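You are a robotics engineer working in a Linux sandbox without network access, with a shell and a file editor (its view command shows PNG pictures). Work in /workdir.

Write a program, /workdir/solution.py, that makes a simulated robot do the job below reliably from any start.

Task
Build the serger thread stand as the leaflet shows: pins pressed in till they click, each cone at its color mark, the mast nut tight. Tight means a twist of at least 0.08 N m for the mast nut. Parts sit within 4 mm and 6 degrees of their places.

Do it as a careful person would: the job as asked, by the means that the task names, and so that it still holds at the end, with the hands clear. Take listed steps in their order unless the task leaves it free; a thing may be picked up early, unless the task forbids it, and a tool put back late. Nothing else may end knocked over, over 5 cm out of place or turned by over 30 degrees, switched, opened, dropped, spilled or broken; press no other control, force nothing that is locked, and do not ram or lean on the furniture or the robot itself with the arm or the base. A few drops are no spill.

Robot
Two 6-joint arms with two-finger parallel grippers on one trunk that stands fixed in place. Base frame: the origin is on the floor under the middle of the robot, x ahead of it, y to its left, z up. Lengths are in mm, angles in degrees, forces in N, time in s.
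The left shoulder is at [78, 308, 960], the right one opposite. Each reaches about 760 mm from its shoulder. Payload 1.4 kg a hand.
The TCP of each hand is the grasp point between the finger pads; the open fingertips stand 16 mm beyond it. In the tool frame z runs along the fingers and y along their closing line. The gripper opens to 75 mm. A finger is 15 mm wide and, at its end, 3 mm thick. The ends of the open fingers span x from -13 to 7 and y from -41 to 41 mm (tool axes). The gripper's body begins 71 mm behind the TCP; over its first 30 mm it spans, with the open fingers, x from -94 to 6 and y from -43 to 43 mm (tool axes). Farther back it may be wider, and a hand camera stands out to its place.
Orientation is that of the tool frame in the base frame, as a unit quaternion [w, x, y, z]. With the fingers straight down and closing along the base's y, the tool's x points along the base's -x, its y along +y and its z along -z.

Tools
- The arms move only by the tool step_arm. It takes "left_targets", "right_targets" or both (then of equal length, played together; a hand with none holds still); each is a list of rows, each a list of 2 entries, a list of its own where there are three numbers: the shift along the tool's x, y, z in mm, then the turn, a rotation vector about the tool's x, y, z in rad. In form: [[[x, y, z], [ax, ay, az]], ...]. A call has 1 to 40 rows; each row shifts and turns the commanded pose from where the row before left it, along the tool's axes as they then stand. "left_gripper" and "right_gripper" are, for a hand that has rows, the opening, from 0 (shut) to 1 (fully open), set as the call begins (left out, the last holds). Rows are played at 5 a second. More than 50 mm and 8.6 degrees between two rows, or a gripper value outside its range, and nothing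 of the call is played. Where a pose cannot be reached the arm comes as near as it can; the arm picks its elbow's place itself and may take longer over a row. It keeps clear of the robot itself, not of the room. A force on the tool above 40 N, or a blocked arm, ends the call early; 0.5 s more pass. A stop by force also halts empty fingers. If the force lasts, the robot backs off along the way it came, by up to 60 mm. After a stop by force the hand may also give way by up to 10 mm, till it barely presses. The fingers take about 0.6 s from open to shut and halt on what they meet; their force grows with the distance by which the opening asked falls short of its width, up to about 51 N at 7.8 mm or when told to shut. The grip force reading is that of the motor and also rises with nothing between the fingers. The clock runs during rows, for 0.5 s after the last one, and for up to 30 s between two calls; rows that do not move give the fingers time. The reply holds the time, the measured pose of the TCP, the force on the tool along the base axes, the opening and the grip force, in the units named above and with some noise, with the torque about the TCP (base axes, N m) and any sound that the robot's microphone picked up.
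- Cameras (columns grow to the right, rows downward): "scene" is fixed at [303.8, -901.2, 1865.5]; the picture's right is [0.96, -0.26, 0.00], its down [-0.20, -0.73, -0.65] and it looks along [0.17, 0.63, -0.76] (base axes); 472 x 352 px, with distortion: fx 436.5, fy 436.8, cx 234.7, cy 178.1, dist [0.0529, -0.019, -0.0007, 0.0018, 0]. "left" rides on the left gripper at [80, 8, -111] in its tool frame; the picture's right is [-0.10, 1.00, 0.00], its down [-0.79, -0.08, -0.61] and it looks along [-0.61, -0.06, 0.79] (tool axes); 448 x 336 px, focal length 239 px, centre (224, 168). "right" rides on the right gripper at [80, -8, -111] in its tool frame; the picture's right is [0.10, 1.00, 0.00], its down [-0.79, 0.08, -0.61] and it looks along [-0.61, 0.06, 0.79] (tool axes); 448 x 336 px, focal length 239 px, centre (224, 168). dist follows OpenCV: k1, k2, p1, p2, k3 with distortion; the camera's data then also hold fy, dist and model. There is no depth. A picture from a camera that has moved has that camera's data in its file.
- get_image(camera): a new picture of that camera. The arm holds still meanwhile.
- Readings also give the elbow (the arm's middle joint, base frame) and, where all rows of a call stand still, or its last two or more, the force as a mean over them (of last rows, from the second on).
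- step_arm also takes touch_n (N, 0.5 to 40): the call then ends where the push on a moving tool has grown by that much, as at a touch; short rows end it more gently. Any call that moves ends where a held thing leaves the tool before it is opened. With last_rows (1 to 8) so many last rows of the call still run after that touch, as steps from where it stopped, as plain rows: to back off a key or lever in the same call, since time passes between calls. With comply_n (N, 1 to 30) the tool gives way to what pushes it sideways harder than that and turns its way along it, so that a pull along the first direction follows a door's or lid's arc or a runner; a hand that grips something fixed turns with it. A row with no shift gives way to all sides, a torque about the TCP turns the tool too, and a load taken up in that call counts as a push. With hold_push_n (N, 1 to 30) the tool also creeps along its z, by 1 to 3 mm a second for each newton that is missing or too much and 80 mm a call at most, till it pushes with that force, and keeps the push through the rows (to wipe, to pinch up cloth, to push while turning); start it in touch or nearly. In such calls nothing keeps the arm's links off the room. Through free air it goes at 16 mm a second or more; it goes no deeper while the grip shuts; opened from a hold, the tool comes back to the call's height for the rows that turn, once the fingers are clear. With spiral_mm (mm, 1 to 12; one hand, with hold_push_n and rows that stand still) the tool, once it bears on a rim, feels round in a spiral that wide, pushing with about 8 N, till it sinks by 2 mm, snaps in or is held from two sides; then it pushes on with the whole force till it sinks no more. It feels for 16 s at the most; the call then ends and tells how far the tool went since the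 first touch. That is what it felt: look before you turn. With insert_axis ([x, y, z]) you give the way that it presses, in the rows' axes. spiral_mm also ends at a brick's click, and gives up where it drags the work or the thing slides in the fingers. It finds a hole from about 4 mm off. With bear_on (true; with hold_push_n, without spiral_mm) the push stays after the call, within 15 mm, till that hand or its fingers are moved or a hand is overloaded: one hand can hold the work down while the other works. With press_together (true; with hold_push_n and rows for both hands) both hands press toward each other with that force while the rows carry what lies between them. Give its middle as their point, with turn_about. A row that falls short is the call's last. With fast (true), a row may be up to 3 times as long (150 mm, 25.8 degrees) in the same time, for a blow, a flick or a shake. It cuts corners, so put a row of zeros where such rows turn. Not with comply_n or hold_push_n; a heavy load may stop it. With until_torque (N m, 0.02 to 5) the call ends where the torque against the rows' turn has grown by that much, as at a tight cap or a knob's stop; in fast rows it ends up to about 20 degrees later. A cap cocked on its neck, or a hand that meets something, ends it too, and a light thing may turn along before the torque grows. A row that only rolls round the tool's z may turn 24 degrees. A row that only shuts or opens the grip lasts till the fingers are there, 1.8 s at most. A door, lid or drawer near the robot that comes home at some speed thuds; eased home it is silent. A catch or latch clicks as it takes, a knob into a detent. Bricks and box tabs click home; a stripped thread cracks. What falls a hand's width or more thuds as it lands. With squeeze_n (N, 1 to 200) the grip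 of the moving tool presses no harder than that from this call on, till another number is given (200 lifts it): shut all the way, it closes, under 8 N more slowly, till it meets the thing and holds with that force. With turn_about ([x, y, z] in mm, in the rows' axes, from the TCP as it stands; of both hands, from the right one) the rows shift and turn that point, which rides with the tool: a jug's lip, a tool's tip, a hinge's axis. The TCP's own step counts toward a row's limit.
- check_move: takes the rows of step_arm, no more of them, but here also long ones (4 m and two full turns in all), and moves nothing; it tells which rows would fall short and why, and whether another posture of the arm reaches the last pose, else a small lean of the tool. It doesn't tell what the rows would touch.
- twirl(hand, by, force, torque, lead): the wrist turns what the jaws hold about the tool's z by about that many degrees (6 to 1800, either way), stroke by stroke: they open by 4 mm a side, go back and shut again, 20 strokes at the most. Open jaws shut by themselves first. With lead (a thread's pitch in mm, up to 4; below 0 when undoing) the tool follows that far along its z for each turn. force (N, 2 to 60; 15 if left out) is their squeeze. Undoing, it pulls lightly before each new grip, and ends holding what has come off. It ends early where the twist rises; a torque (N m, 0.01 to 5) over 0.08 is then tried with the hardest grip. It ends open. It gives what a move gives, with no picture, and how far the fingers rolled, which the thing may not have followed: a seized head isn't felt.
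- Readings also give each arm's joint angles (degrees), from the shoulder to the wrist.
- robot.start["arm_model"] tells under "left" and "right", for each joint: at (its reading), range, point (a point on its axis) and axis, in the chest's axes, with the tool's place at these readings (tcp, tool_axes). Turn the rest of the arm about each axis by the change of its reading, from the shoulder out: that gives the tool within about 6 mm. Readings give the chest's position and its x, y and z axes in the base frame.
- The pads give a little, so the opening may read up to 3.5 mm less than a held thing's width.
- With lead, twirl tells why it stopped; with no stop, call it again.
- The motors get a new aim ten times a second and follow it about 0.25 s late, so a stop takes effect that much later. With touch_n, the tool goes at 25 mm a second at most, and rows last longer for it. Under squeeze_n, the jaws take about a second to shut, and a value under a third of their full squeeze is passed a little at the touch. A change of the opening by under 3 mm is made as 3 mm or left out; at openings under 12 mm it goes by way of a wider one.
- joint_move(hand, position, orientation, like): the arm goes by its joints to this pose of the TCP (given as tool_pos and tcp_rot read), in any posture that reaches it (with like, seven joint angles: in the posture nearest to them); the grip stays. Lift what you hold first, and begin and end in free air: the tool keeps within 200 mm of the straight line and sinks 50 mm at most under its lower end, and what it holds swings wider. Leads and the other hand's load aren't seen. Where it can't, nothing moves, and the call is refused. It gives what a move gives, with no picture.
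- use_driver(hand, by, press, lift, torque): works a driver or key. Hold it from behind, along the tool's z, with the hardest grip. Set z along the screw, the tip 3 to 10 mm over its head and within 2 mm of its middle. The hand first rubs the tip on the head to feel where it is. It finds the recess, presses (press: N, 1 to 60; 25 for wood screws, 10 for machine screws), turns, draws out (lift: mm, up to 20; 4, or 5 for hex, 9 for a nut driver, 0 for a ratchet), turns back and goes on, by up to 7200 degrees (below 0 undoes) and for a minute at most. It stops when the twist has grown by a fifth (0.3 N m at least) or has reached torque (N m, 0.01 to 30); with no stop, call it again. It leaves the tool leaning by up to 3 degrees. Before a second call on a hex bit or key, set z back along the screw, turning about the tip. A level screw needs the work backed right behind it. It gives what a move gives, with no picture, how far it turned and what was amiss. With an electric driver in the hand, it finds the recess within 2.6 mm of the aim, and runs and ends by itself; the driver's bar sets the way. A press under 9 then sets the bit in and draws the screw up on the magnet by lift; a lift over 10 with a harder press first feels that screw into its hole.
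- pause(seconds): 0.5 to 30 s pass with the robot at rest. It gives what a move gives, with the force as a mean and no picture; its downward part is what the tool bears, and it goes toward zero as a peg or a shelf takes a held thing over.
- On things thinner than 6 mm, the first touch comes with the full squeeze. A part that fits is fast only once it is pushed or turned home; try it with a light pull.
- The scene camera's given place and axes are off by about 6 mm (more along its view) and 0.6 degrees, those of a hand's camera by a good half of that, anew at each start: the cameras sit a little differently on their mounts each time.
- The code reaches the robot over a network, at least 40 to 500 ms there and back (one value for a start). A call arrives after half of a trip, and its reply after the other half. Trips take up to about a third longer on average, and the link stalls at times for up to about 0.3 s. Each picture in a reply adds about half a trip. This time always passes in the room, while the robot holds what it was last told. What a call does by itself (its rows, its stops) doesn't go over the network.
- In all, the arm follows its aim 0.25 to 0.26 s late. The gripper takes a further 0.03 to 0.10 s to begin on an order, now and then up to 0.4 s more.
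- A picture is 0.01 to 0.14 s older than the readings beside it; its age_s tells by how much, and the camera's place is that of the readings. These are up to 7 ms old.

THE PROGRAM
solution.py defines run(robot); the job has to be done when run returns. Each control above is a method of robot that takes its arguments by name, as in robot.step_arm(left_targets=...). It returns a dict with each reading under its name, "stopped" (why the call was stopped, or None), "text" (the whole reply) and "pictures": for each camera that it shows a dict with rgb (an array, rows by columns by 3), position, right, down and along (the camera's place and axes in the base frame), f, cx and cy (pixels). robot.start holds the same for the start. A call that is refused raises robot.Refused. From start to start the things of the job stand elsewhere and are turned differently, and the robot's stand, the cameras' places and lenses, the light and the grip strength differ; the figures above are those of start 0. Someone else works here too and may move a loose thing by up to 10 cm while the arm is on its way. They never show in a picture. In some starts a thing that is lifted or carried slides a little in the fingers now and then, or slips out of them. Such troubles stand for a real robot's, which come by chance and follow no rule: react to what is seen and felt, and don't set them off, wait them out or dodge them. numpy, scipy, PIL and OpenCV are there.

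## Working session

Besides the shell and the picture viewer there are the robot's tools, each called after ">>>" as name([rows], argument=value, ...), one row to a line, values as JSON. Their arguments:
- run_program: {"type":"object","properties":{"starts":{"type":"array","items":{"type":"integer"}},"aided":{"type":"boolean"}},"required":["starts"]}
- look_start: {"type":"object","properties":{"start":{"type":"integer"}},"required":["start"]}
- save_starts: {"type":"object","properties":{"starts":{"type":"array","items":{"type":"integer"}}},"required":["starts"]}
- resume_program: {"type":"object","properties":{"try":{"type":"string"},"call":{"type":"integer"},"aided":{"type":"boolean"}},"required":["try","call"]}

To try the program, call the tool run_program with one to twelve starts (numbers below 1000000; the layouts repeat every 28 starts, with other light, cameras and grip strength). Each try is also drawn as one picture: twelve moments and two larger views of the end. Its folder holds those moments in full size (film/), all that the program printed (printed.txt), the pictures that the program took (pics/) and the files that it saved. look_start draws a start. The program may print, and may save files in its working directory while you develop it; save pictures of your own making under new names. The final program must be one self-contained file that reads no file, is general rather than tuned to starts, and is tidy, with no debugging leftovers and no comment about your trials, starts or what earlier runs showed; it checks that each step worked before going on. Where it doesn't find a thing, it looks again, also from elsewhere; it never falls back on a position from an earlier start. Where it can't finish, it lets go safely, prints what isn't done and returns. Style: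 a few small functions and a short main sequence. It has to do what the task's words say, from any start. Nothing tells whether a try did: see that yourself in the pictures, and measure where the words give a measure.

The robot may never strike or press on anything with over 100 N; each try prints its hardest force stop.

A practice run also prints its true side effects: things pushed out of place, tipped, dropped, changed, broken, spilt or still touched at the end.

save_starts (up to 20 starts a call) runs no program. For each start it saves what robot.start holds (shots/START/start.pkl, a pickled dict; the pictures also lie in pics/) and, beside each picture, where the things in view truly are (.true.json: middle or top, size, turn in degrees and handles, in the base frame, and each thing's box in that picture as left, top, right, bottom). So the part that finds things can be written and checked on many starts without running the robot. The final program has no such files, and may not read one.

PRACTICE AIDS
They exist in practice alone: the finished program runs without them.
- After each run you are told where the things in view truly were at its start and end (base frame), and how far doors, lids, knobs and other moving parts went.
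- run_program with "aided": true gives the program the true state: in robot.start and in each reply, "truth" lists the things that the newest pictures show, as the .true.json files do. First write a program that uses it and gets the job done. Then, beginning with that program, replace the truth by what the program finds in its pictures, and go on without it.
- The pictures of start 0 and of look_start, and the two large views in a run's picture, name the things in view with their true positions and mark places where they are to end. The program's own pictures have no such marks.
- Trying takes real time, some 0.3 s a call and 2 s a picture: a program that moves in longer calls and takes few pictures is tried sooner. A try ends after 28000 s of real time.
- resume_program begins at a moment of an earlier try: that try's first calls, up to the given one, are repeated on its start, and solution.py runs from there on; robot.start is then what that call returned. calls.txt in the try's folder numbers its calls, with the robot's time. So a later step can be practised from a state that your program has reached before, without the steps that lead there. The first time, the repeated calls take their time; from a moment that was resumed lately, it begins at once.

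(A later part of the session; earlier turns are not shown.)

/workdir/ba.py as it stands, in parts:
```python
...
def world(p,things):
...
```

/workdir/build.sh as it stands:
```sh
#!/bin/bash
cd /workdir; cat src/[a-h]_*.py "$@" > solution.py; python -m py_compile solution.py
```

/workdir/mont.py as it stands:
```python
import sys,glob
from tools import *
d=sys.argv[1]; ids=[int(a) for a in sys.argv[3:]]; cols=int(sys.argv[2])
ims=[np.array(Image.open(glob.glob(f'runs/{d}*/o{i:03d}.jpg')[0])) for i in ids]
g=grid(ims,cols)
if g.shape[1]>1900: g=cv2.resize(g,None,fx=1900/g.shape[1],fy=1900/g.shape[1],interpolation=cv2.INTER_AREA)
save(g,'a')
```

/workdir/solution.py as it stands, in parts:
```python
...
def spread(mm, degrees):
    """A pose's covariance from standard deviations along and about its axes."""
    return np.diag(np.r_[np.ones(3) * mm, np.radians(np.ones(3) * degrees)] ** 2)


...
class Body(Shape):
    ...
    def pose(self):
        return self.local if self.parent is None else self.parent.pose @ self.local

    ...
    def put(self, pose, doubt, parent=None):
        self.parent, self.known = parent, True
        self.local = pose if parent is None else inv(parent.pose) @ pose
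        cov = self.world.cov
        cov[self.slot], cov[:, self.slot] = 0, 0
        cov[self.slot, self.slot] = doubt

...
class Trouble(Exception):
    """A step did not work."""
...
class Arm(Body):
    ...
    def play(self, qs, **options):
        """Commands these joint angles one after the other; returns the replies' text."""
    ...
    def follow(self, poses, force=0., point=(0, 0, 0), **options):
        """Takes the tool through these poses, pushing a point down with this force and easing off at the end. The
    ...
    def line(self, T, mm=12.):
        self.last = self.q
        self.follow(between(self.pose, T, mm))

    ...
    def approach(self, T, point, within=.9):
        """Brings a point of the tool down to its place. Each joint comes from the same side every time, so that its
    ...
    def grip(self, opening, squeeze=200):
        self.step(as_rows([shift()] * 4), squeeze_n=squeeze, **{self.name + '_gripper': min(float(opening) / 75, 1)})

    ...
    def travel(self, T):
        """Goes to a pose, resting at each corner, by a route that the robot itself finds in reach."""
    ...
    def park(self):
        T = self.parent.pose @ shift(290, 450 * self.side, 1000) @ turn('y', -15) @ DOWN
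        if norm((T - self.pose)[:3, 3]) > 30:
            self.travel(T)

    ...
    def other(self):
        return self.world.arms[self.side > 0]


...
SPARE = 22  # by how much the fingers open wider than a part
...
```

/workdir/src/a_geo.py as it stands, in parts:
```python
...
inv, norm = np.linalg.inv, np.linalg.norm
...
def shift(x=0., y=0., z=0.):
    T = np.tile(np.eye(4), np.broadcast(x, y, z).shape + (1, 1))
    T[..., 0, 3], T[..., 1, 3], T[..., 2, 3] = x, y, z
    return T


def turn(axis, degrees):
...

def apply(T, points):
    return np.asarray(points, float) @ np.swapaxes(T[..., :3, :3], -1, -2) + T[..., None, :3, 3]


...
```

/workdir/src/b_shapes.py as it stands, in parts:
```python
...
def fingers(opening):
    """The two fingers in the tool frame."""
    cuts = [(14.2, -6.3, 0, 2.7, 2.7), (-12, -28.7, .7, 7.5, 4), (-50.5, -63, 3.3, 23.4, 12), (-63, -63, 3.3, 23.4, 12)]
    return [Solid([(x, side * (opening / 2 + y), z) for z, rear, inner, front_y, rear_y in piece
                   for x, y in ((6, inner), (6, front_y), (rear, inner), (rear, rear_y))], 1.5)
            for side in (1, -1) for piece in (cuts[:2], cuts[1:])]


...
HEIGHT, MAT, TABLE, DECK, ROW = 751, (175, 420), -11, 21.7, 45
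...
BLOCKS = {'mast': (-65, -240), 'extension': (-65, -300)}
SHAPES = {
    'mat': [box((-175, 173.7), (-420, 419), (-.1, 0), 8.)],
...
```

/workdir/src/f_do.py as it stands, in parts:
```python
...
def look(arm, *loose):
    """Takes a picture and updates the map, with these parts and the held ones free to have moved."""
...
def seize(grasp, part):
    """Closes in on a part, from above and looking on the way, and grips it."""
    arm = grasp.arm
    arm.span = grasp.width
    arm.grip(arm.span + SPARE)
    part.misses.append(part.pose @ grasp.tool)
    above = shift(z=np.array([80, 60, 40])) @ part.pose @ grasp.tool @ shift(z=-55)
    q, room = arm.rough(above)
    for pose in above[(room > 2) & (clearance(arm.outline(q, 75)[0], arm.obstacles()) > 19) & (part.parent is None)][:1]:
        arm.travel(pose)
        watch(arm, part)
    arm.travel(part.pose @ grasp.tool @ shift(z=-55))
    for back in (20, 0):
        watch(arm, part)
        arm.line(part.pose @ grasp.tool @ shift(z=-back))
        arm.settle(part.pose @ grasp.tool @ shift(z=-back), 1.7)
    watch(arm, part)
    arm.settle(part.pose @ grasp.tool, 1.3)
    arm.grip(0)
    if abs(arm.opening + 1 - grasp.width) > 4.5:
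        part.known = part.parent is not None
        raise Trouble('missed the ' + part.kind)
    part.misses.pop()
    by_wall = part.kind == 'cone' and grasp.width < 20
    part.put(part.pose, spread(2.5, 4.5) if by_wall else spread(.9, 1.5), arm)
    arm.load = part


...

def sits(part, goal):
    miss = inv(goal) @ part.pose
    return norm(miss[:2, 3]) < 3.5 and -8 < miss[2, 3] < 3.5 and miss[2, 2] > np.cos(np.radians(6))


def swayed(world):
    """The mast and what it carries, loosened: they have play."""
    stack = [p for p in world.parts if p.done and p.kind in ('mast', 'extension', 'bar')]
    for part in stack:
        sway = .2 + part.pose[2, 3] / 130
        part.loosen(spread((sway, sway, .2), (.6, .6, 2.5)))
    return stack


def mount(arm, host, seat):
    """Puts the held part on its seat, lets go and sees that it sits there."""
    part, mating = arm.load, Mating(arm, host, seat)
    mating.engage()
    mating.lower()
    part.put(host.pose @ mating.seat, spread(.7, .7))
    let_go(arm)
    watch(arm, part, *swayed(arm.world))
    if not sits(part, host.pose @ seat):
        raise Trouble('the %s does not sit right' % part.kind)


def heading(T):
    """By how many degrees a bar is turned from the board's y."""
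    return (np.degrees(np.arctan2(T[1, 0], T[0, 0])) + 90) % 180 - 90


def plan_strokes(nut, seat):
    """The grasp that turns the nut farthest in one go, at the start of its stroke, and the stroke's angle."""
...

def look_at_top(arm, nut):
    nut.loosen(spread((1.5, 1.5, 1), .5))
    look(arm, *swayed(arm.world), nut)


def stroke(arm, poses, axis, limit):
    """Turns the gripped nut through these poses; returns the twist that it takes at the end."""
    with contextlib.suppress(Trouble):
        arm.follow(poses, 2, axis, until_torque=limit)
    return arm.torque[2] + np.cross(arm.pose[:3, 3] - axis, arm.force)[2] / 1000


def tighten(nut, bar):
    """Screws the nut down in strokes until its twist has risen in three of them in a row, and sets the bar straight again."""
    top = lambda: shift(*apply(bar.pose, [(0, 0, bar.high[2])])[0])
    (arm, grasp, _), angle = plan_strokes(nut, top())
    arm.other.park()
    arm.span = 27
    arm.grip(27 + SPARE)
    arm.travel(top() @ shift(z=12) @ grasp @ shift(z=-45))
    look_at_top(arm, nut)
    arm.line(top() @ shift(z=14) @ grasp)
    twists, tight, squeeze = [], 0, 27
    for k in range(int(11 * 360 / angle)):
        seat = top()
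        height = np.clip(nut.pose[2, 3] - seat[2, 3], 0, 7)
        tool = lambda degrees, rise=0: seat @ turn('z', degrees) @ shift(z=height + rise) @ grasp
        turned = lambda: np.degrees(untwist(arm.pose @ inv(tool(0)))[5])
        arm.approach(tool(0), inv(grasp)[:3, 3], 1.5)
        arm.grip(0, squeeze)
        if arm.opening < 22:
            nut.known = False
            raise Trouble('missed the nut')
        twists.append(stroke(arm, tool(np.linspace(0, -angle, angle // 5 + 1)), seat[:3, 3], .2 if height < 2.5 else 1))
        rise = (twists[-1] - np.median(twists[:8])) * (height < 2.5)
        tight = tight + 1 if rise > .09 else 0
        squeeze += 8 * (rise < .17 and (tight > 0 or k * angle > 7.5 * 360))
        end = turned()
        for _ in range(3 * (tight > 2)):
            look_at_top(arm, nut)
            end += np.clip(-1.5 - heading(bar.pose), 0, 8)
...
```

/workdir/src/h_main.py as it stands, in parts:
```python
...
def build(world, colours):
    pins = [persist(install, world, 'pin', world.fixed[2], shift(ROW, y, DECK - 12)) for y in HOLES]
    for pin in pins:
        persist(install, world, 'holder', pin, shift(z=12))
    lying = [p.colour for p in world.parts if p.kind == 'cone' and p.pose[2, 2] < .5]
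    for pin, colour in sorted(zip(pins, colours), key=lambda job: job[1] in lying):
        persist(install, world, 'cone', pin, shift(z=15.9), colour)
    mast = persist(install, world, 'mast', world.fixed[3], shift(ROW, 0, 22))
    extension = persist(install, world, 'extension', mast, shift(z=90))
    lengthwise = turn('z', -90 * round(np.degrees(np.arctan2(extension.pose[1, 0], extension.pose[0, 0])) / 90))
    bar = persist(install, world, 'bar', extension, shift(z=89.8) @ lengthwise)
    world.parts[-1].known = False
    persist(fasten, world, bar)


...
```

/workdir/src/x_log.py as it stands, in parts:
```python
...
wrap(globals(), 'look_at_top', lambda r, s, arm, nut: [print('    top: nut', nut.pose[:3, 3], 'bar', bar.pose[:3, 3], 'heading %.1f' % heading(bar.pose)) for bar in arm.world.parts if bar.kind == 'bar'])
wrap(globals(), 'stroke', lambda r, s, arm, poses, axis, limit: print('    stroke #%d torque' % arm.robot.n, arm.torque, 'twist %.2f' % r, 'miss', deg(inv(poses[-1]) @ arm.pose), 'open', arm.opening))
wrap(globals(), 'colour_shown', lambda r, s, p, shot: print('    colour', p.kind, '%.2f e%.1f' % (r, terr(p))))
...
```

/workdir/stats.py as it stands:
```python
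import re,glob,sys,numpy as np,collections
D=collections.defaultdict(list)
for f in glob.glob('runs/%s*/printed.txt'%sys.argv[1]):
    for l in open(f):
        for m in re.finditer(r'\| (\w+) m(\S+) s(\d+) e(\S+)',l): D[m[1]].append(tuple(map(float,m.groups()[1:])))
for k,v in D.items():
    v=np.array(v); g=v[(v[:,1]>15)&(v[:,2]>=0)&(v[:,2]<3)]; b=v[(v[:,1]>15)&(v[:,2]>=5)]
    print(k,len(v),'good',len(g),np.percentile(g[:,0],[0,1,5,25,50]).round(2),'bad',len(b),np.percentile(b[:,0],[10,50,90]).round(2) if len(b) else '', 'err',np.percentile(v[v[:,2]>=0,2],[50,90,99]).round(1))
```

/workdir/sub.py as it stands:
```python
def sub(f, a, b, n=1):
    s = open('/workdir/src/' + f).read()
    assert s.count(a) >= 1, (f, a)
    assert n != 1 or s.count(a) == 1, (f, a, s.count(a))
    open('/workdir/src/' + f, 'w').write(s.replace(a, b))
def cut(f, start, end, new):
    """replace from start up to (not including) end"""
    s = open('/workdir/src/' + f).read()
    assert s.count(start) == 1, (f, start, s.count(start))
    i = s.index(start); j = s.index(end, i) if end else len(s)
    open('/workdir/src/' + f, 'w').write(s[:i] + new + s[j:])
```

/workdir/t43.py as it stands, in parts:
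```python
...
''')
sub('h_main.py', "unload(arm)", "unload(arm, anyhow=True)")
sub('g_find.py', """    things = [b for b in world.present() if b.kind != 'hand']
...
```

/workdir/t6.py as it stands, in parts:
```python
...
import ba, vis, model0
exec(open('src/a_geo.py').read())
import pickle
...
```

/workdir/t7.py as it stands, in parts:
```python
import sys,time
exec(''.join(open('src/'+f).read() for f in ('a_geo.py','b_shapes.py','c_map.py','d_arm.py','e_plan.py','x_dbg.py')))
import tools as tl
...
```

View /workdir/runs/038_start349/film.png

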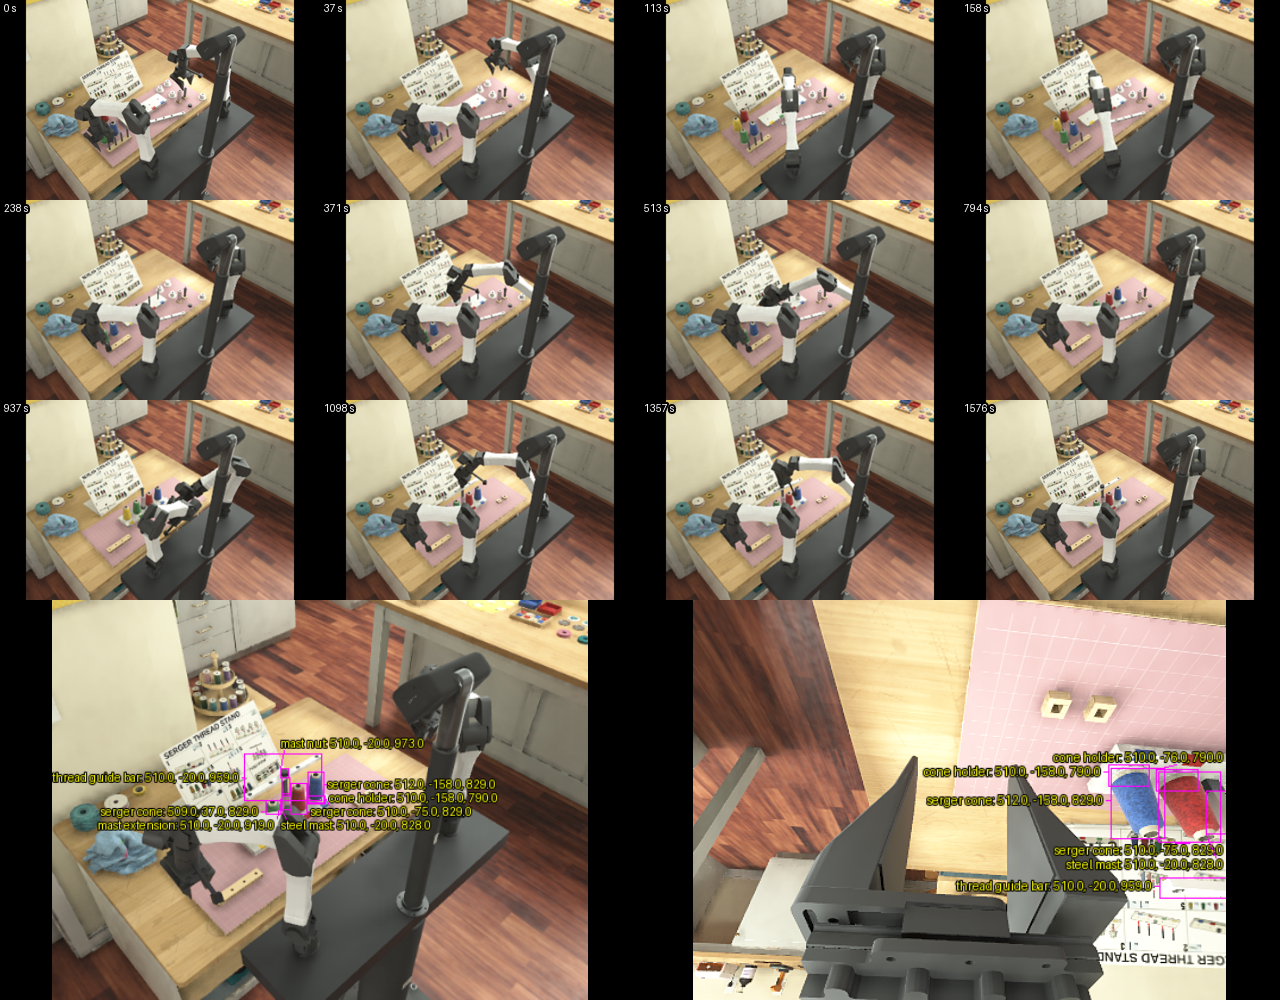

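```bash
cd /workdir && sed -n '/look 161 /,/look 167 /p;/look 200 /,/look 204 /p' runs/038_start353/printed.txt | cut -c1-290; python mont.py 038_start353 3 161 163 174 202 207 209
```

```text
  look 161 #784 right tool [ 0.03  0.23  0.5  -0.03  0.09  0.04] mat 0.95 racks 0.84 base 0.96 | mast m0.83 s11 e1.1 [-0.16  0.12  0.    0.02 -0.61 -0.83] | extension m0.72 s64 e1.4 [-0.13  0.07  0.04 -0.08  0.34 -1.14] | bar m0.73 s175 e1.3 [-0.19  0.01  0.18  0.01 -0.15 -0.59] | nut m0.7
    top: nut [ 45.94  -0.77 215.24] bar [ 46.17   0.31 202.56] heading -8.9
    stroke #787 torque [0.0, 0.1, 0.08] twist 0.07 miss [-1.2   0.94  0.3   0.29  0.49  0.14] open 25.6
    stroke #792 torque [0.11, 0.03, 0.03] twist 0.02 miss [ 0.11  1.04 -0.6   0.25  0.73  0.04] open 26.0
  look 162 #795 right tool [-0.25  0.19  0.05  0.09  0.04  0.03] mat 0.95 racks 0.86 base 0.93 | mast m0.81 s10 e1.0 [ 0.05 -0.1   0.   -0.13 -0.    0.64] | extension m0.66 s36 e1.3 [-0.06  0.11 -0.16 -0.09  0.05  0.13] | bar m0.79 s173 e1.1 [ 0.2   0.06  0.01 -0.02  0.09  1.07] | nut m0.7
    top: nut [ 45.69  -0.89 214.69] bar [ 45.96   0.28 202.56] heading -7.9
    stroke #798 torque [0.04, -0.03, 0.12] twist 0.13 miss [ 0.27  0.91 -0.14  0.13  0.92 -0.41] open 25.6
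      #803 step_arm: stopped in row 15 (right hand): the held thing left the tool; the commanded pose is now the measured one | 
    stroke #803 torque [0.07, -0.02, 0.03] twist 0.03 miss [  9.57 -12.05   4.07 -23.44   3.15 -28.6 ] open 0.0
  look 163 #807 right tool [ 0.76 -0.72 -0.29 -0.11  0.01  0.02] mat 0.91 racks 0.90 base 1.00 | mast m1.00 s14 e0.3 [ 0.14  0.26  0.14 -0.02  0.61  0.87] | extension m0.56 s45 e1.5 [-0.71  0.06  0.22 -0.08  0.04  0.44] | bar m0.71 s157 e1.5 [ 0.6   0.02  0.02  0.14 -0.34  3.95] | nut m0.7
    top: nut [ 44.96  -0.76 214.49] bar [ 45.36   0.35 202.59] heading -3.9
      #811 step_arm: stopped in row 16 (right hand): the held thing left the tool; the commanded pose is now the measured one | 
    stroke #811 torque [0.06, -0.03, -0.05] twist -0.05 miss [ 11.61 -11.35   6.95 -19.19   3.1  -23.92] open 0.0
      #817 step_arm: stopped in row 22 (right hand): the held thing left the tool; the commanded pose is now the measured one | 
    stroke #817 torque [-0.01, -0.06, -0.03] twist -0.03 miss [14.23 -5.45  5.56  0.02  2.88 -3.02] open 0.0
  look 164 #821 right tool [-0.29  0.18  0.33 -0.07 -0.08 -0.15] mat 0.96 racks 0.87 base 0.96 | mast m0.82 s5 e0.3 [ 0.01  0.04  0.01  0.03  0.02 -0.53] | extension m1.00 s6 e0.5 [ 0.16  0.08  0.1  -0.2  -0.26 -0.2 ] | bar m0.83 s150 e1.2 [-0.14  0.62  0.34  0.21 -1.6   0.31] | nut m0.71 
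    top: nut [ 44.99  -0.9  214.36] bar [ 45.46  -0.29 202.92] heading -3.6
      #824 step_arm: stopped in row 11 (right hand): the held thing left the tool; the commanded pose is now the measured one | 
    stroke #824 torque [0.01, 0.0, 0.01] twist 0.02 miss [  2.95 -12.23   3.87 -37.02   1.73 -41.97] open 0.0
      #830 step_arm: stopped in row 11 (right hand): the held thing left the tool; the commanded pose is now the measured one | 
    stroke #830 torque [0.03, 0.03, -0.03] twist -0.01 miss [  4.48 -11.87   4.91 -36.96   1.92 -42.15] open 0.0
  look 165 #834 right tool [-0.4   0.36  0.48 -0.03 -0.05 -0.01] mat 0.96 racks 0.88 base 0.96 | mast m0.66 s5 e0.4 [ 0.   -0.07 -0.    0.29  0.02  0.32] | extension m0.80 s18 e3.8 [ 0.5  -1.7   0.07  1.71  0.87  1.11] | bar m0.78 s151 e2.0 [-0.71  0.45  0.31  0.06 -0.68 -0.  ] | nut m0.69
    top: nut [ 45.78  -0.53 214.43] bar [ 46.16  -0.78 203.2 ] heading -3.6
      #837 step_arm: stopped in row 18 (right hand): the held thing left the tool; the commanded pose is now the measured one | 
    stroke #837 torque [0.01, -0.06, -0.02] twist -0.02 miss [ 14.61  -9.52   5.45 -14.31   3.27 -19.08] open 0.0
      #843 step_arm: stopped in row 14 (right hand): the held thing left the tool; the commanded pose is now the measured one | 
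    stroke #843 torque [0.0, -0.01, 0.0] twist -0.00 miss [  5.26 -11.81   4.42 -28.13   2.09 -32.15] open 0.0
  look 166 #847 right tool [ 0.58 -0.9  -0.01  0.15  0.1   0.1 ] mat 0.92 racks 0.71 base 0.96 | mast m0.53 s12 e0.8 [-0.09 -0.07 -0.04  0.12 -0.32  0.89] | extension m0.62 s34 e3.8 [-0.91 -0.55 -0.3  -0.19 -0.23 -3.46] | bar m0.73 s160 e2.1 [ 0.33 -0.23  0.32  0.07 -1.52 -0.1 ] | nut m0.4
    top: nut [ 46.08  -1.98 213.43] bar [ 45.85  -0.53 203.53] heading -3.7
      #850 step_arm: stopped in row 11 (right hand): the torque grew by the amount asked; the commanded pose is now the measured one | 
    stroke #850 torque [0.16, -0.01, 0.26] twist 0.27 miss [  1.3   -6.21   1.72 -46.63  -0.41 -52.65] open 25.4
      #857 step_arm: stopped in row 17 (right hand): the held thing left the tool; the commanded pose is now the measured one | 
    stroke #857 torque [0.04, 0.0, -0.03] twist -0.02 miss [  9.71 -10.77   5.32 -18.41   3.02 -23.17] open 0.0
  look 167 #861 right tool [-0.03  0.47  0.19 -0.07 -0.03 -0.2 ] mat 0.94 racks 0.75 base 1.00 | mast m0.76 s12 e0.9 [-0.05  0.02 -0.04 -0.15 -0.2   0.63] | extension m0.66 s32 e3.7 [ 0.06  0.13 -0.19  0.05 -0.54  1.07] | bar m0.77 s160 e2.3 [ 0.29  0.61  0.07 -0.02 -1.25 -0.05] | nut m0.6
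  look 200 #1224 right tool [ 0.05 -1.15 -0.55 -0.02 -0.05 -0.1 ] mat 0.95 racks 0.83 base 0.96 | mast m0.41 s7 e1.9 [-0.05 -0.11 -0.03  0.38 -0.24 -0.49] | extension m0.25 s107 e17.5 [-2.21  0.3   0.35  0.44 -0.96 -0.96] | bar m0.58 s167 e3.0 [ 7.27 -1.43 -0.05  0.06 -0.6   0.08] | nut m0
    top: nut [ 39.57  -1.57 215.46] bar [ 39.15   1.45 204.18] heading -4.0
      #1227 step_arm: stopped in row 14 (right hand): the held thing left the tool; the commanded pose is now the measured one | 
    stroke #1227 torque [-0.03, 0.01, 0.07] twist 0.07 miss [  6.5  -11.71   4.46 -29.45   2.2  -33.88] open 0.0
      #1233 step_arm: stopped in row 22 (right hand): the held thing left the tool; the commanded pose is now the measured one | 
    stroke #1233 torque [0.02, -0.03, 0.03] twist 0.01 miss [11.46 -7.67  5.91 -0.58  2.16 -3.43] open 0.0
  look 201 #1237 right tool [-0.49  2.48  1.45  0.29  0.07 -0.15] mat 0.88 racks 0.89 base 0.87 | mast m0.00 s0 e2.2 [ 0.01 -0.    0.    0.03  0.03 -0.  ] | extension m0.49 s12 e19.7 [ 0.2   0.15  0.13 -0.31  0.12 -0.04] | bar m0.48 s111 e6.2 [-8.66  1.59  0.25  1.32 -0.58  0.48] | nut m0.
    top: nut [ 45.35  -2.53 216.17] bar [ 47.68  -0.75 203.82] heading -3.5
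      #1240 step_arm: stopped in row 13 (right hand): the held thing left the tool; the commanded pose is now the measured one | 
    stroke #1240 torque [0.01, -0.07, 0.01] twist -0.00 miss [  6.86 -11.11   1.13 -30.21   2.31 -34.73] open 0.0
      #1248 step_arm: stopped in row 10 (right hand): the held thing left the tool; the commanded pose is now the measured one | 
    stroke #1248 torque [-0.02, -0.03, 0.02] twist 0.01 miss [ -6.76  -6.23  -1.94 -44.27  -0.38 -47.98] open 0.0
  look 202 #1252 right tool [ 0.26 -0.31 -0.46 -0.28  0.02  0.02] mat 0.93 racks 0.83 base 1.00 | mast m0.81 s5 e1.1 [-0.    0.15 -0.01 -0.66 -0.01 -0.28] | extension m0.35 s65 e17.8 [ 2.03 -0.47  0.12  0.5   1.5  -1.07] | bar m0.78 s148 e2.1 [ 2.82 -0.05 -0.1  -0.73 -2.18 -0.55] | nut m0.
    top: nut [ 45.01  -3.24 215.69] bar [ 44.87  -0.53 203.94] heading -4.1
Trouble: the nut does not get tight
 fetch nut [ 45.  -3. 216.] score 0.91 right at [ 0.  0. 10.] dir [ 0.57 -0.15 -0.81] w 27 ->  
  look 203 #1262 right tool [ 3.99  4.48 -0.7  -0.52  0.25  0.09] mat 0.98 racks 0.88 base 0.95 | nut m0.77 s72 e1.4 [ 2.32  0.32 -0.35  0.19 -0.14 -0.32] | low extension* m0.11 s13 e17.6
  look 204 #1265 right tool [ 0.18 -1.   -0.24  0.19 -0.03 -0.07] mat 0.93 racks 0.75 base 0.97 | nut m0.75 s64 e1.4 [-0.09  0.08 -0.04 -0.21 -0.01 -0.25] | low extension* m0.25 s37 e17.8 | low holder* m0.29 s16 e0.7
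```

View /workdir/v/a.png

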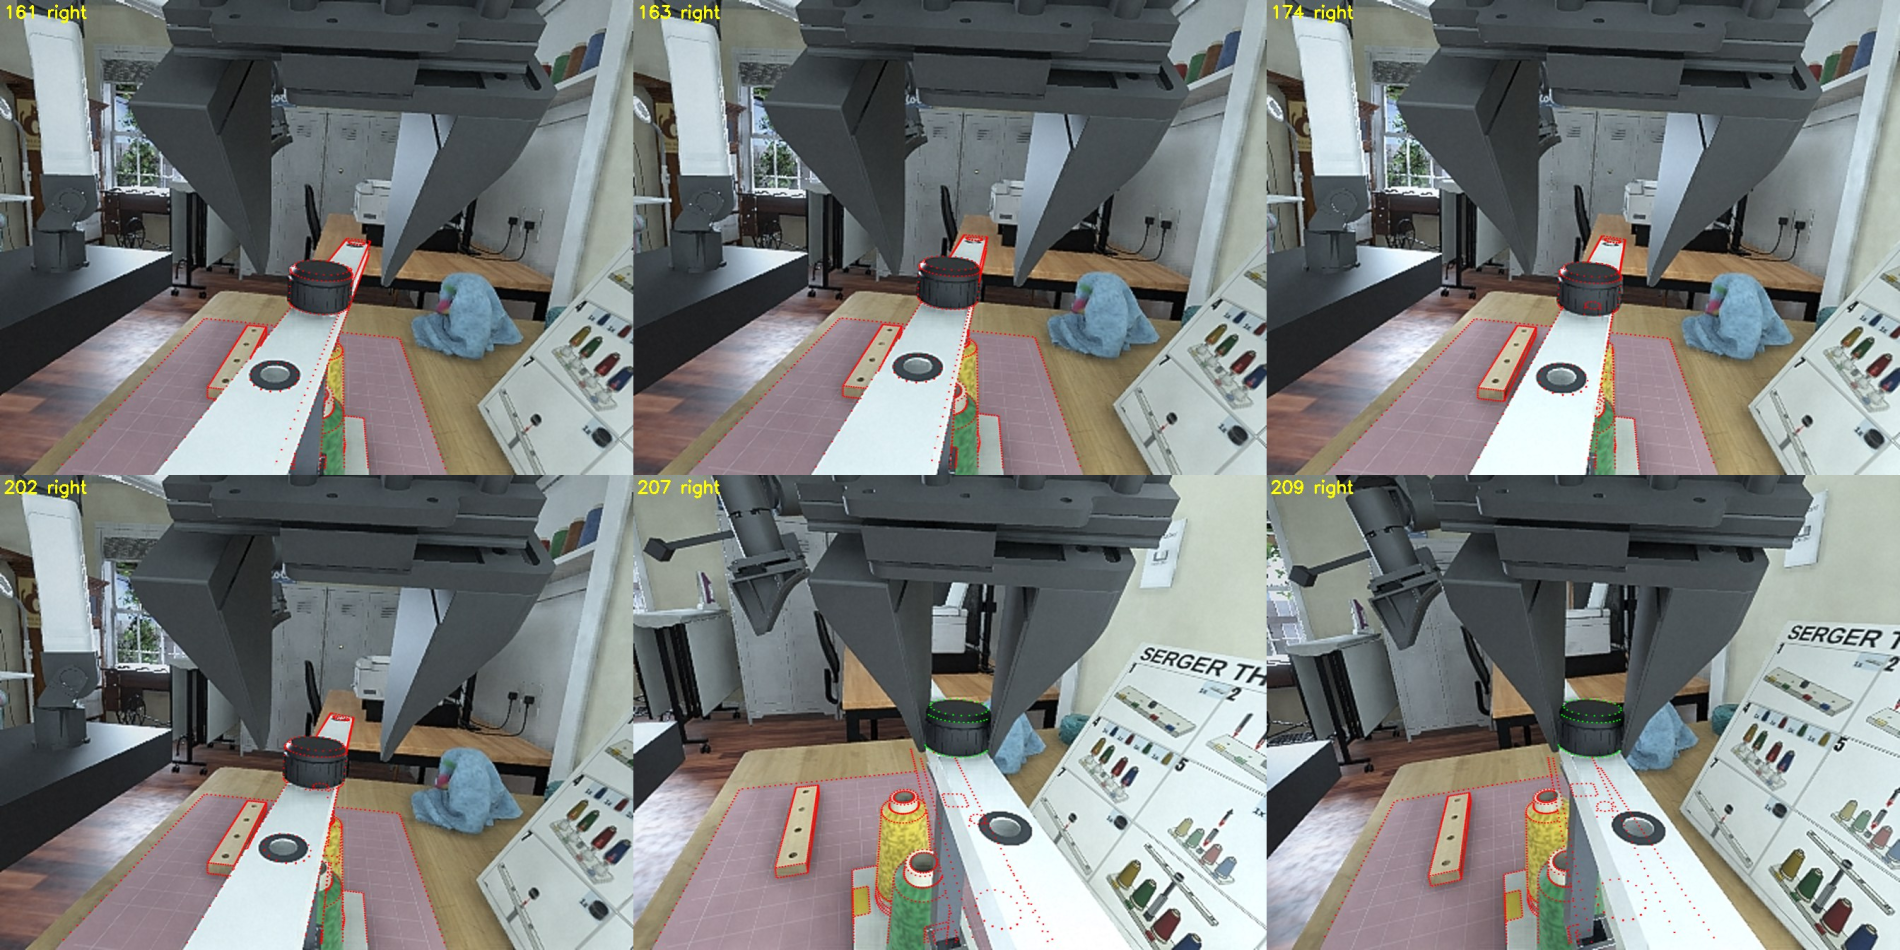

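```bash
cd /workdir && for s in 343 344 345 347 348 350; do echo == $s; grep -B3 -A12 "Trouble" runs/038_start$s/printed.txt | grep -E "colour|Trouble|locate|fetch|push|seized" | cut -c1-150; done; python stats.py 038; grep -h "  stroke" runs/03[78]*/printed.txt | grep -c "open [0-9]\.";  grep -c "held thing" runs/03[78]*/printed.txt | grep -v ":0"
```

```text
== 343
 fetch holder [ 105. -255.   -0.] score 0.85 right at [ 0.  0. 24.] dir [ 0.64  0.37 -0.67] w 38 ->  
Trouble: the holder has moved
 locate holder white True [1.07 0.51 0.5 ] [  80. -308.   17.] axis [ 0.01 -0.    1.  ] e1.0
 fetch holder [  15. -255.   -0.] score 0.85 left at [ 0.  0. 24.] dir [ 0.15 -0.57 -0.81] w 38 ->  
   seized holder width 38.2 of 38.5 miss [ 0.62  0.26 -0.14 -0.11  0.17  0.17]
== 344
 fetch holder [ 194. -296.   -4.] score 0.97 right at [ 0.  0. 24.] dir [ 0.57  0.15 -0.81] w 38 ->  
Trouble: the holder has moved
 locate holder white True [1.11 1.1  0.59] [ 243. -364.    7.] axis [-0.   -0.01  1.  ] e1.1
 fetch holder [ 243. -364.  -10.] score 0.97 right at [ 0.  0. 24.] dir [ 0.59  0.   -0.81] w 38 ->  
   seized holder width 37.8 of 38.5 miss [ 1.21 -0.18  0.22 -0.1   0.12  0.14]
== 345
    colour cone 0.14 e0.5
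Trouble: the cone has moved
 locate cone yellow True [0.92 0.92 0.92] [157. 350.  51.] axis [0.01 0.   1.  ] e1.5
 fetch cone [ 10. 345.  -0.] score 0.97 left at [ 0.  0. 72.] dir [ 0.2  -0.05 -0.98] w 46 ->  
   seized cone width 45.6 of 46 miss [ 0.16 -0.42  1.16  0.09  0.03 -0.06]
== 347
    push #373 to 0.0 with 4: [-0.38  0.57 -0.27 -0.16 -0.22  0.18] F [ 0.2 -0.6 -1.2] open 37.2
    colour cone 0.21 e39.0
Trouble: the cone has moved
 locate cone blue True [0.97 0.96 0.94] [ 40. 270.  53.] axis [-0.   -0.01  1.  ] e0.9
 fetch cone [123. 228.  -0.] score 0.97 left at [ 0.  0. 72.] dir [ 0.5   0.   -0.87] w 46 ->  
   seized cone width 45.6 of 46 miss [-0.3  -0.42  0.8   0.14 -0.02  0.04]
== 348
 fetch holder [  -5. -403.    1.] score 0.95 right at [ 0.  0. 24.] dir [ 0.67  0.   -0.74] w 38 ->  
Trouble: the holder has moved
 locate holder white True [0.87 0.34 0.32] [ -27. -342.   17.] axis [-0.01 -0.    1.  ] e0.3
 fetch holder [ -55. -159.   -0.] score 0.95 left at [ 0.  0. 24.] dir [ 0.42 -0.42 -0.81] w 38 ->  
   seized holder width 36.8 of 38.5 miss [-2.11  0.69  1.29 -0.19 -0.38  0.1 ]
== 350
   seized holder width 37.1 of 38.5 miss [ 1.15  0.06 -0.08  0.04  0.2   0.2 ]
Trouble: the right arm was stopped: stopped in row 6 (right hand): the held thing left the tool; the commanded pose is now the measured one
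 locate holder white True [1.1 1.1 1.1] [  11. -398.   18.] axis [ 0.   -0.01  1.  ] e1.4
 fetch holder [  11. -397.    1.] score 0.96 right at [ 0.  0. 24.] dir [ 0.51 -0.29 -0.81] w 38 ->  
   seized holder width 36.8 of 38.5 miss [-3.22 -1.89  0.82  0.04 -0.59  0.14]
    colour cone 0.08 e0.3
Trouble: the cone has moved
 locate cone yellow True [0.92 0.92 0.39] [100. 345.  52.] axis [-0.   -0.01  1.  ] e0.4
 fetch cone [148. 258.  -0.] score 0.59 left at [-6.  6. 79.] dir [ 0.53 -0.53 -0.67] w 46 ->  
    colour cone 0.00 e0.4
Trouble: the cone has moved
 locate cone blue True [0.94 0.93 0.41] [ -8. 231.  53.] axis [-0. -0.  1.] e0.7
 fetch cone [148. 258.  -0.] score 0.64 left at [ 0.  0. 72.] dir [ 0.57 -0.15 -0.81] w 46 ->  
   seized cone width 45.6 of 46 miss [ 0.76 -1.19 -1.31  0.16  0.66 -0.02]
pin 585 good 502 [0.5  0.6  0.67 0.76 0.83] bad 0  err [0.3 1.  2. ]
holder 438 good 434 [0.51 0.58 0.65 0.72 0.78] bad 3 [0.07 0.09 0.11] err [0.6 1.3 2.4]
cone 445 good 435 [0.28 0.44 0.51 0.59 0.68] bad 0  err [0.8 2.  4. ]
mast 434 good 233 [0.25 0.32 0.42 0.66 0.78] bad 0  err [0.5 1.6 3. ]
extension 424 good 305 [0.19 0.26 0.53 0.73 0.82] bad 64 [0.25 0.54 0.89] err [ 1.   6.3 17.5]
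bar 495 good 461 [0.17 0.53 0.66 0.78 0.84] bad 23 [0.12 0.16 0.81] err [ 0.9  2.5 21.5]
nut 418 good 388 [0.37 0.46 0.57 0.69 0.74] bad 8 [0.16 0.53 0.78] err [1.  2.3 5.9]
57
runs/037_start127/printed.txt:2
runs/037_start313/printed.txt:3
runs/038_start350/printed.txt:2
runs/038_start353/printed.txt:52
runs/038_start354/printed.txt:5
```

```bash
cd /workdir && export OMP_NUM_THREADS=1 OPENBLAS_NUM_THREADS=1; cp -r src old/src9; cat > t47.py <<'EOF'
from sub import *
cut('f_do.py', "def sits(part, goal):", "def mount(", '''def sits(part, goal):
    """Whether a part is at its goal. A nut that is anywhere near it can only be on the stud."""
    miss = inv(goal) @ part.pose
    mm, degrees = (8, 25) if part.kind == 'nut' else (3.5, 6)
    return norm(miss[:2, 3]) < mm and -10 < miss[2, 3] < 3.5 and miss[2, 2] > np.cos(np.radians(degrees))


def plumb(part, level, rise=.3):
    """Takes a part on the mast for plumb again, within its play. It keeps its turn."""
    sway = .2 + level / 110
    part.put(shift(ROW, 0, level) @ turn('z', bearing(part.pose)), spread((sway, sway, rise), (.9, .9, 3.5)))


def swayed(world):
    """The mast and what it carries, to be found afresh."""
    stack = [p for p in world.parts if p.done and p.kind in LEVELS]
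    for part in stack:
        plumb(part, LEVELS[part.kind])
    return stack


''')
sub('f_do.py', "return (np.degrees(np.arctan2(T[1, 0], T[0, 0])) + 90) % 180 - 90", "return (bearing(T) + 90) % 180 - 90")
sub('a_geo.py', "def apply(T, points):", '''def bearing(T):
    return np.degrees(np.arctan2(T[1, 0], T[0, 0]))


def apply(T, points):''')
sub('b_shapes.py', "SHAPES = {", "LEVELS = {'mast': 22, 'extension': 112, 'bar': 202}\nSHAPES = {")
sub('h_main.py', "round(np.degrees(np.arctan2(extension.pose[1, 0], extension.pose[0, 0])) / 90)", "round(bearing(extension.pose) / 90)")
cut('f_do.py', "def look_at_top(arm, nut):", None, '''def look_at_top(arm, nut):
    plumb(nut, np.clip(nut.pose[2, 3], LEVELS['bar'] + 12, LEVELS['bar'] + 20), 1)
    look(arm, *swayed(arm.world), nut)


def stroke(arm, poses, axis, idle, low):
    """Turns the gripped nut through these poses in short pieces, since a tight nut soon rolls out of the fingers. While it is
    high on the stud, each piece's twist is noted in idle. Once it is low, returns how far the twist has risen over that."""
    rise = 0
    for piece, twists in zip(np.array_split(poses, len(idle)), idle):
        with contextlib.suppress(Trouble):
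            arm.follow(piece, 2, axis, until_torque=.2 if low else 1)
        if arm.opening < 22:
            break
        felt = arm.torque[2] + np.cross(arm.pose[:3, 3] - axis, arm.force)[2] / 1000
        if not low:
            twists.append(felt)
        elif (rise := felt - np.median(twists)) > .15:
            break
    return rise


def tighten(nut, bar):
    """Screws the nut down in strokes until its twist has risen in three of them in a row, and sets the bar straight again."""
    top = lambda: shift(*apply(bar.pose, [(0, 0, bar.high[2])])[0])
    (arm, grasp, arm.span), angle = plan_strokes(nut, top())
    arm.other.park()
    arm.grip(arm.span + SPARE)
    arm.travel(top() @ shift(z=12) @ grasp @ shift(z=-45))
    look_at_top(arm, nut)
    arm.line(top() @ shift(z=14) @ grasp)
    idle, tight, squeeze = [[.06] for _ in range(1 + angle // 36)], 0, 27
    for k in range(int(11 * 360 / angle)):
        seat = top()
        height = np.clip(nut.pose[2, 3] - seat[2, 3], 0, 7)
        tool = lambda degrees, lift=0: seat @ turn('z', degrees) @ shift(z=height + lift) @ grasp
        arm.approach(tool(0), inv(grasp)[:3, 3], 1.5)
        arm.grip(0, squeeze)
        if arm.opening < 22:
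            nut.known = False
            raise Trouble('missed the nut')
        rise = stroke(arm, tool(np.linspace(0, -angle, angle // 5 + 1)), seat[:3, 3], idle, height < 2.5)
        tight = tight + 1 if rise > .09 else 0
        squeeze += 8 * (rise < .15 and (tight > 0 or k * angle > 7.5 * 360))
        end = bearing(arm.pose @ inv(tool(0)))
        for _ in range(3 * (tight > 2 and arm.opening > 22)):
            look_at_top(arm, nut)
            end += np.clip(-1.5 - heading(bar.pose), 0, 8)
            arm.follow([tool(end)] * 2)
        arm.grip(arm.span + SPARE)
        arm.follow(tool(np.linspace(end, 0, angle // 6), 9))
        if k % 2 == 0 or tight > 2:
            look_at_top(arm, nut)
        if tight > 2 and abs(heading(bar.pose) + 1.5) < 3:
            arm.trim = np.zeros(6)
            arm.line(arm.pose @ shift(z=-50))
            return
    raise Trouble('the nut does not get tight')
''')
sub('f_do.py', "    (arm, grasp, arm.span), angle = plan_strokes(nut, top())\n    arm.other.park()\n    arm.grip(arm.span + SPARE)", "    (arm, grasp, width), angle = plan_strokes(nut, top())\n    arm.other.park()\n    arm.span = width\n    arm.grip(width + SPARE)")
sub('f_do.py', "        arm.grip(arm.span + SPARE)\n        arm.follow(tool(np", "        arm.grip(width + SPARE)\n        arm.follow(tool(np")
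sub('x_log.py', "lambda r, s, arm, poses, axis, limit: print('    stroke #%d torque' % arm.robot.n, arm.torque, 'twist %.2f' % r,", "lambda r, s, arm, poses, axis, idle, low: print('    stroke #%d torque' % arm.robot.n, arm.torque, 'twist %.2f' % r, 'idle', np.array([np.median(t) if low else t[-1] for t in idle]),")
EOF
python t47.py; grep -E "CHECK|strokes" runs/038_start353/printed.txt | tail -6; grep -E "CHECK|strokes" runs/038_start354/printed.txt | tail -2; sed -i "s/^RESUME, STOP = .*/RESUME, STOP = ('038_start353', $(grep CHECK runs/038_start353/printed.txt | tail -1 | cut -d' ' -f2)), 99/" src/x_run.py; ./build.sh src/x_dbg.py src/x_log.py src/x_run.py; grep ^RESUME solution.py; cat src/x_short.py
```

```text
CHECKPOINT 550 step 15 t 922.3
CHECKPOINT 613 step 16 t 1035.9
 strokes right at [-0. -7. 18.] dir [ 0.    0.67 -0.74] w 27 105
 strokes right at [-0. -7. 18.] dir [ 0.    0.67 -0.74] w 27 105
 strokes right at [-0. -7. 18.] dir [ 0.    0.67 -0.74] w 27 105
 strokes left at [-7.  0. 18.] dir [ 0.67  0.   -0.74] w 27 90
CHECKPOINT 666 step 16 t 1124.5
 strokes right at [-2. -7. 18.] dir [ 0.17  0.65 -0.74] w 27 90
RESUME, STOP = ('038_start353', 613), 99

def build(world, colours):
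    mast = persist(install, world, 'mast', world.fixed[3], shift(ROW, 0, 22))
    extension = persist(install, world, 'extension', mast, shift(z=90))
    lengthwise = turn('z', -90 * round(np.degrees(np.arctan2(extension.pose[1, 0], extension.pose[0, 0])) / 90))
    bar = persist(install, world, 'bar', extension, shift(z=89.8) @ lengthwise)
    world.parts[-1].known = False
    persist(fasten, world, bar)
```

>>> resume_program(try="038_start353", call=613, aided=true)

```text
start 353: the program ran to its end; ended at 1668 s after 301 calls; force stops 0; side effects: none; picture: runs/039_start353/film.png
truly, at the start (base frame, mm): cone holder middle [430.0, -275.0, 768.0], turned -90.0 degrees; serger cone middle [515.0, 325.0, 803.0], turned -90.0 degrees; cone holder middle [277.0, -456.0, 764.0], turned -153.0 degrees; serger cone middle [425.0, 325.0, 803.0], turned -90.0 degrees; cone holder middle [518.0, -308.0, 768.0], turned -47.0 degrees; serger cone middle [515.0, 233.0, 803.0], turned -90.0 degrees; cone holder middle [613.0, -382.0, 763.0], turned 113.0 degrees; serger cone middle [425.0, 233.0, 803.0], turned -90.0 degrees; steel mast middle [350.0, -260.0, 806.0], turned -90.0 degrees; mast extension middle [350.0, -320.0, 807.0], turned -90.0 degrees; thread guide bar middle [308.0, 25.0, 757.0], turned -122.0 degrees; spool pin middle [345.0, 345.0, 799.0], turned -90.0 degrees; spool pin middle [345.0, 299.0, 799.0], turned -90.0 degrees; spool pin middle [345.0, 253.0, 799.0], turned -90.0 degrees; spool pin middle [345.0, 207.0, 799.0], turned -90.0 degrees; mast nut middle [288.0, -379.0, 759.0], turned -134.0 degrees
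truly, at the end (base frame, mm): cone holder middle [460.0, 118.0, 790.0], turned -120.0 degrees; serger cone middle [461.0, 119.0, 829.0], turned -124.0 degrees; cone holder middle [460.0, -158.0, 790.0], turned -64.0 degrees; serger cone middle [460.0, 37.0, 829.0], turned -120.0 degrees; cone holder middle [460.0, 36.0, 790.0], turned -4.0 degrees; serger cone middle [459.0, -75.0, 829.0], turned -123.0 degrees; cone holder middle [460.0, -76.0, 790.0], turned 152.0 degrees; serger cone middle [459.0, -157.0, 829.0], turned -127.0 degrees; steel mast middle [460.0, -20.0, 828.0], turned 1.0 degrees; mast extension middle [460.0, -20.0, 919.0], turned -89.0 degrees; thread guide bar middle [459.0, -20.0, 959.0], turned -92.0 degrees; mast nut middle [460.0, -20.0, 973.0], turned -149.0 degrees
```

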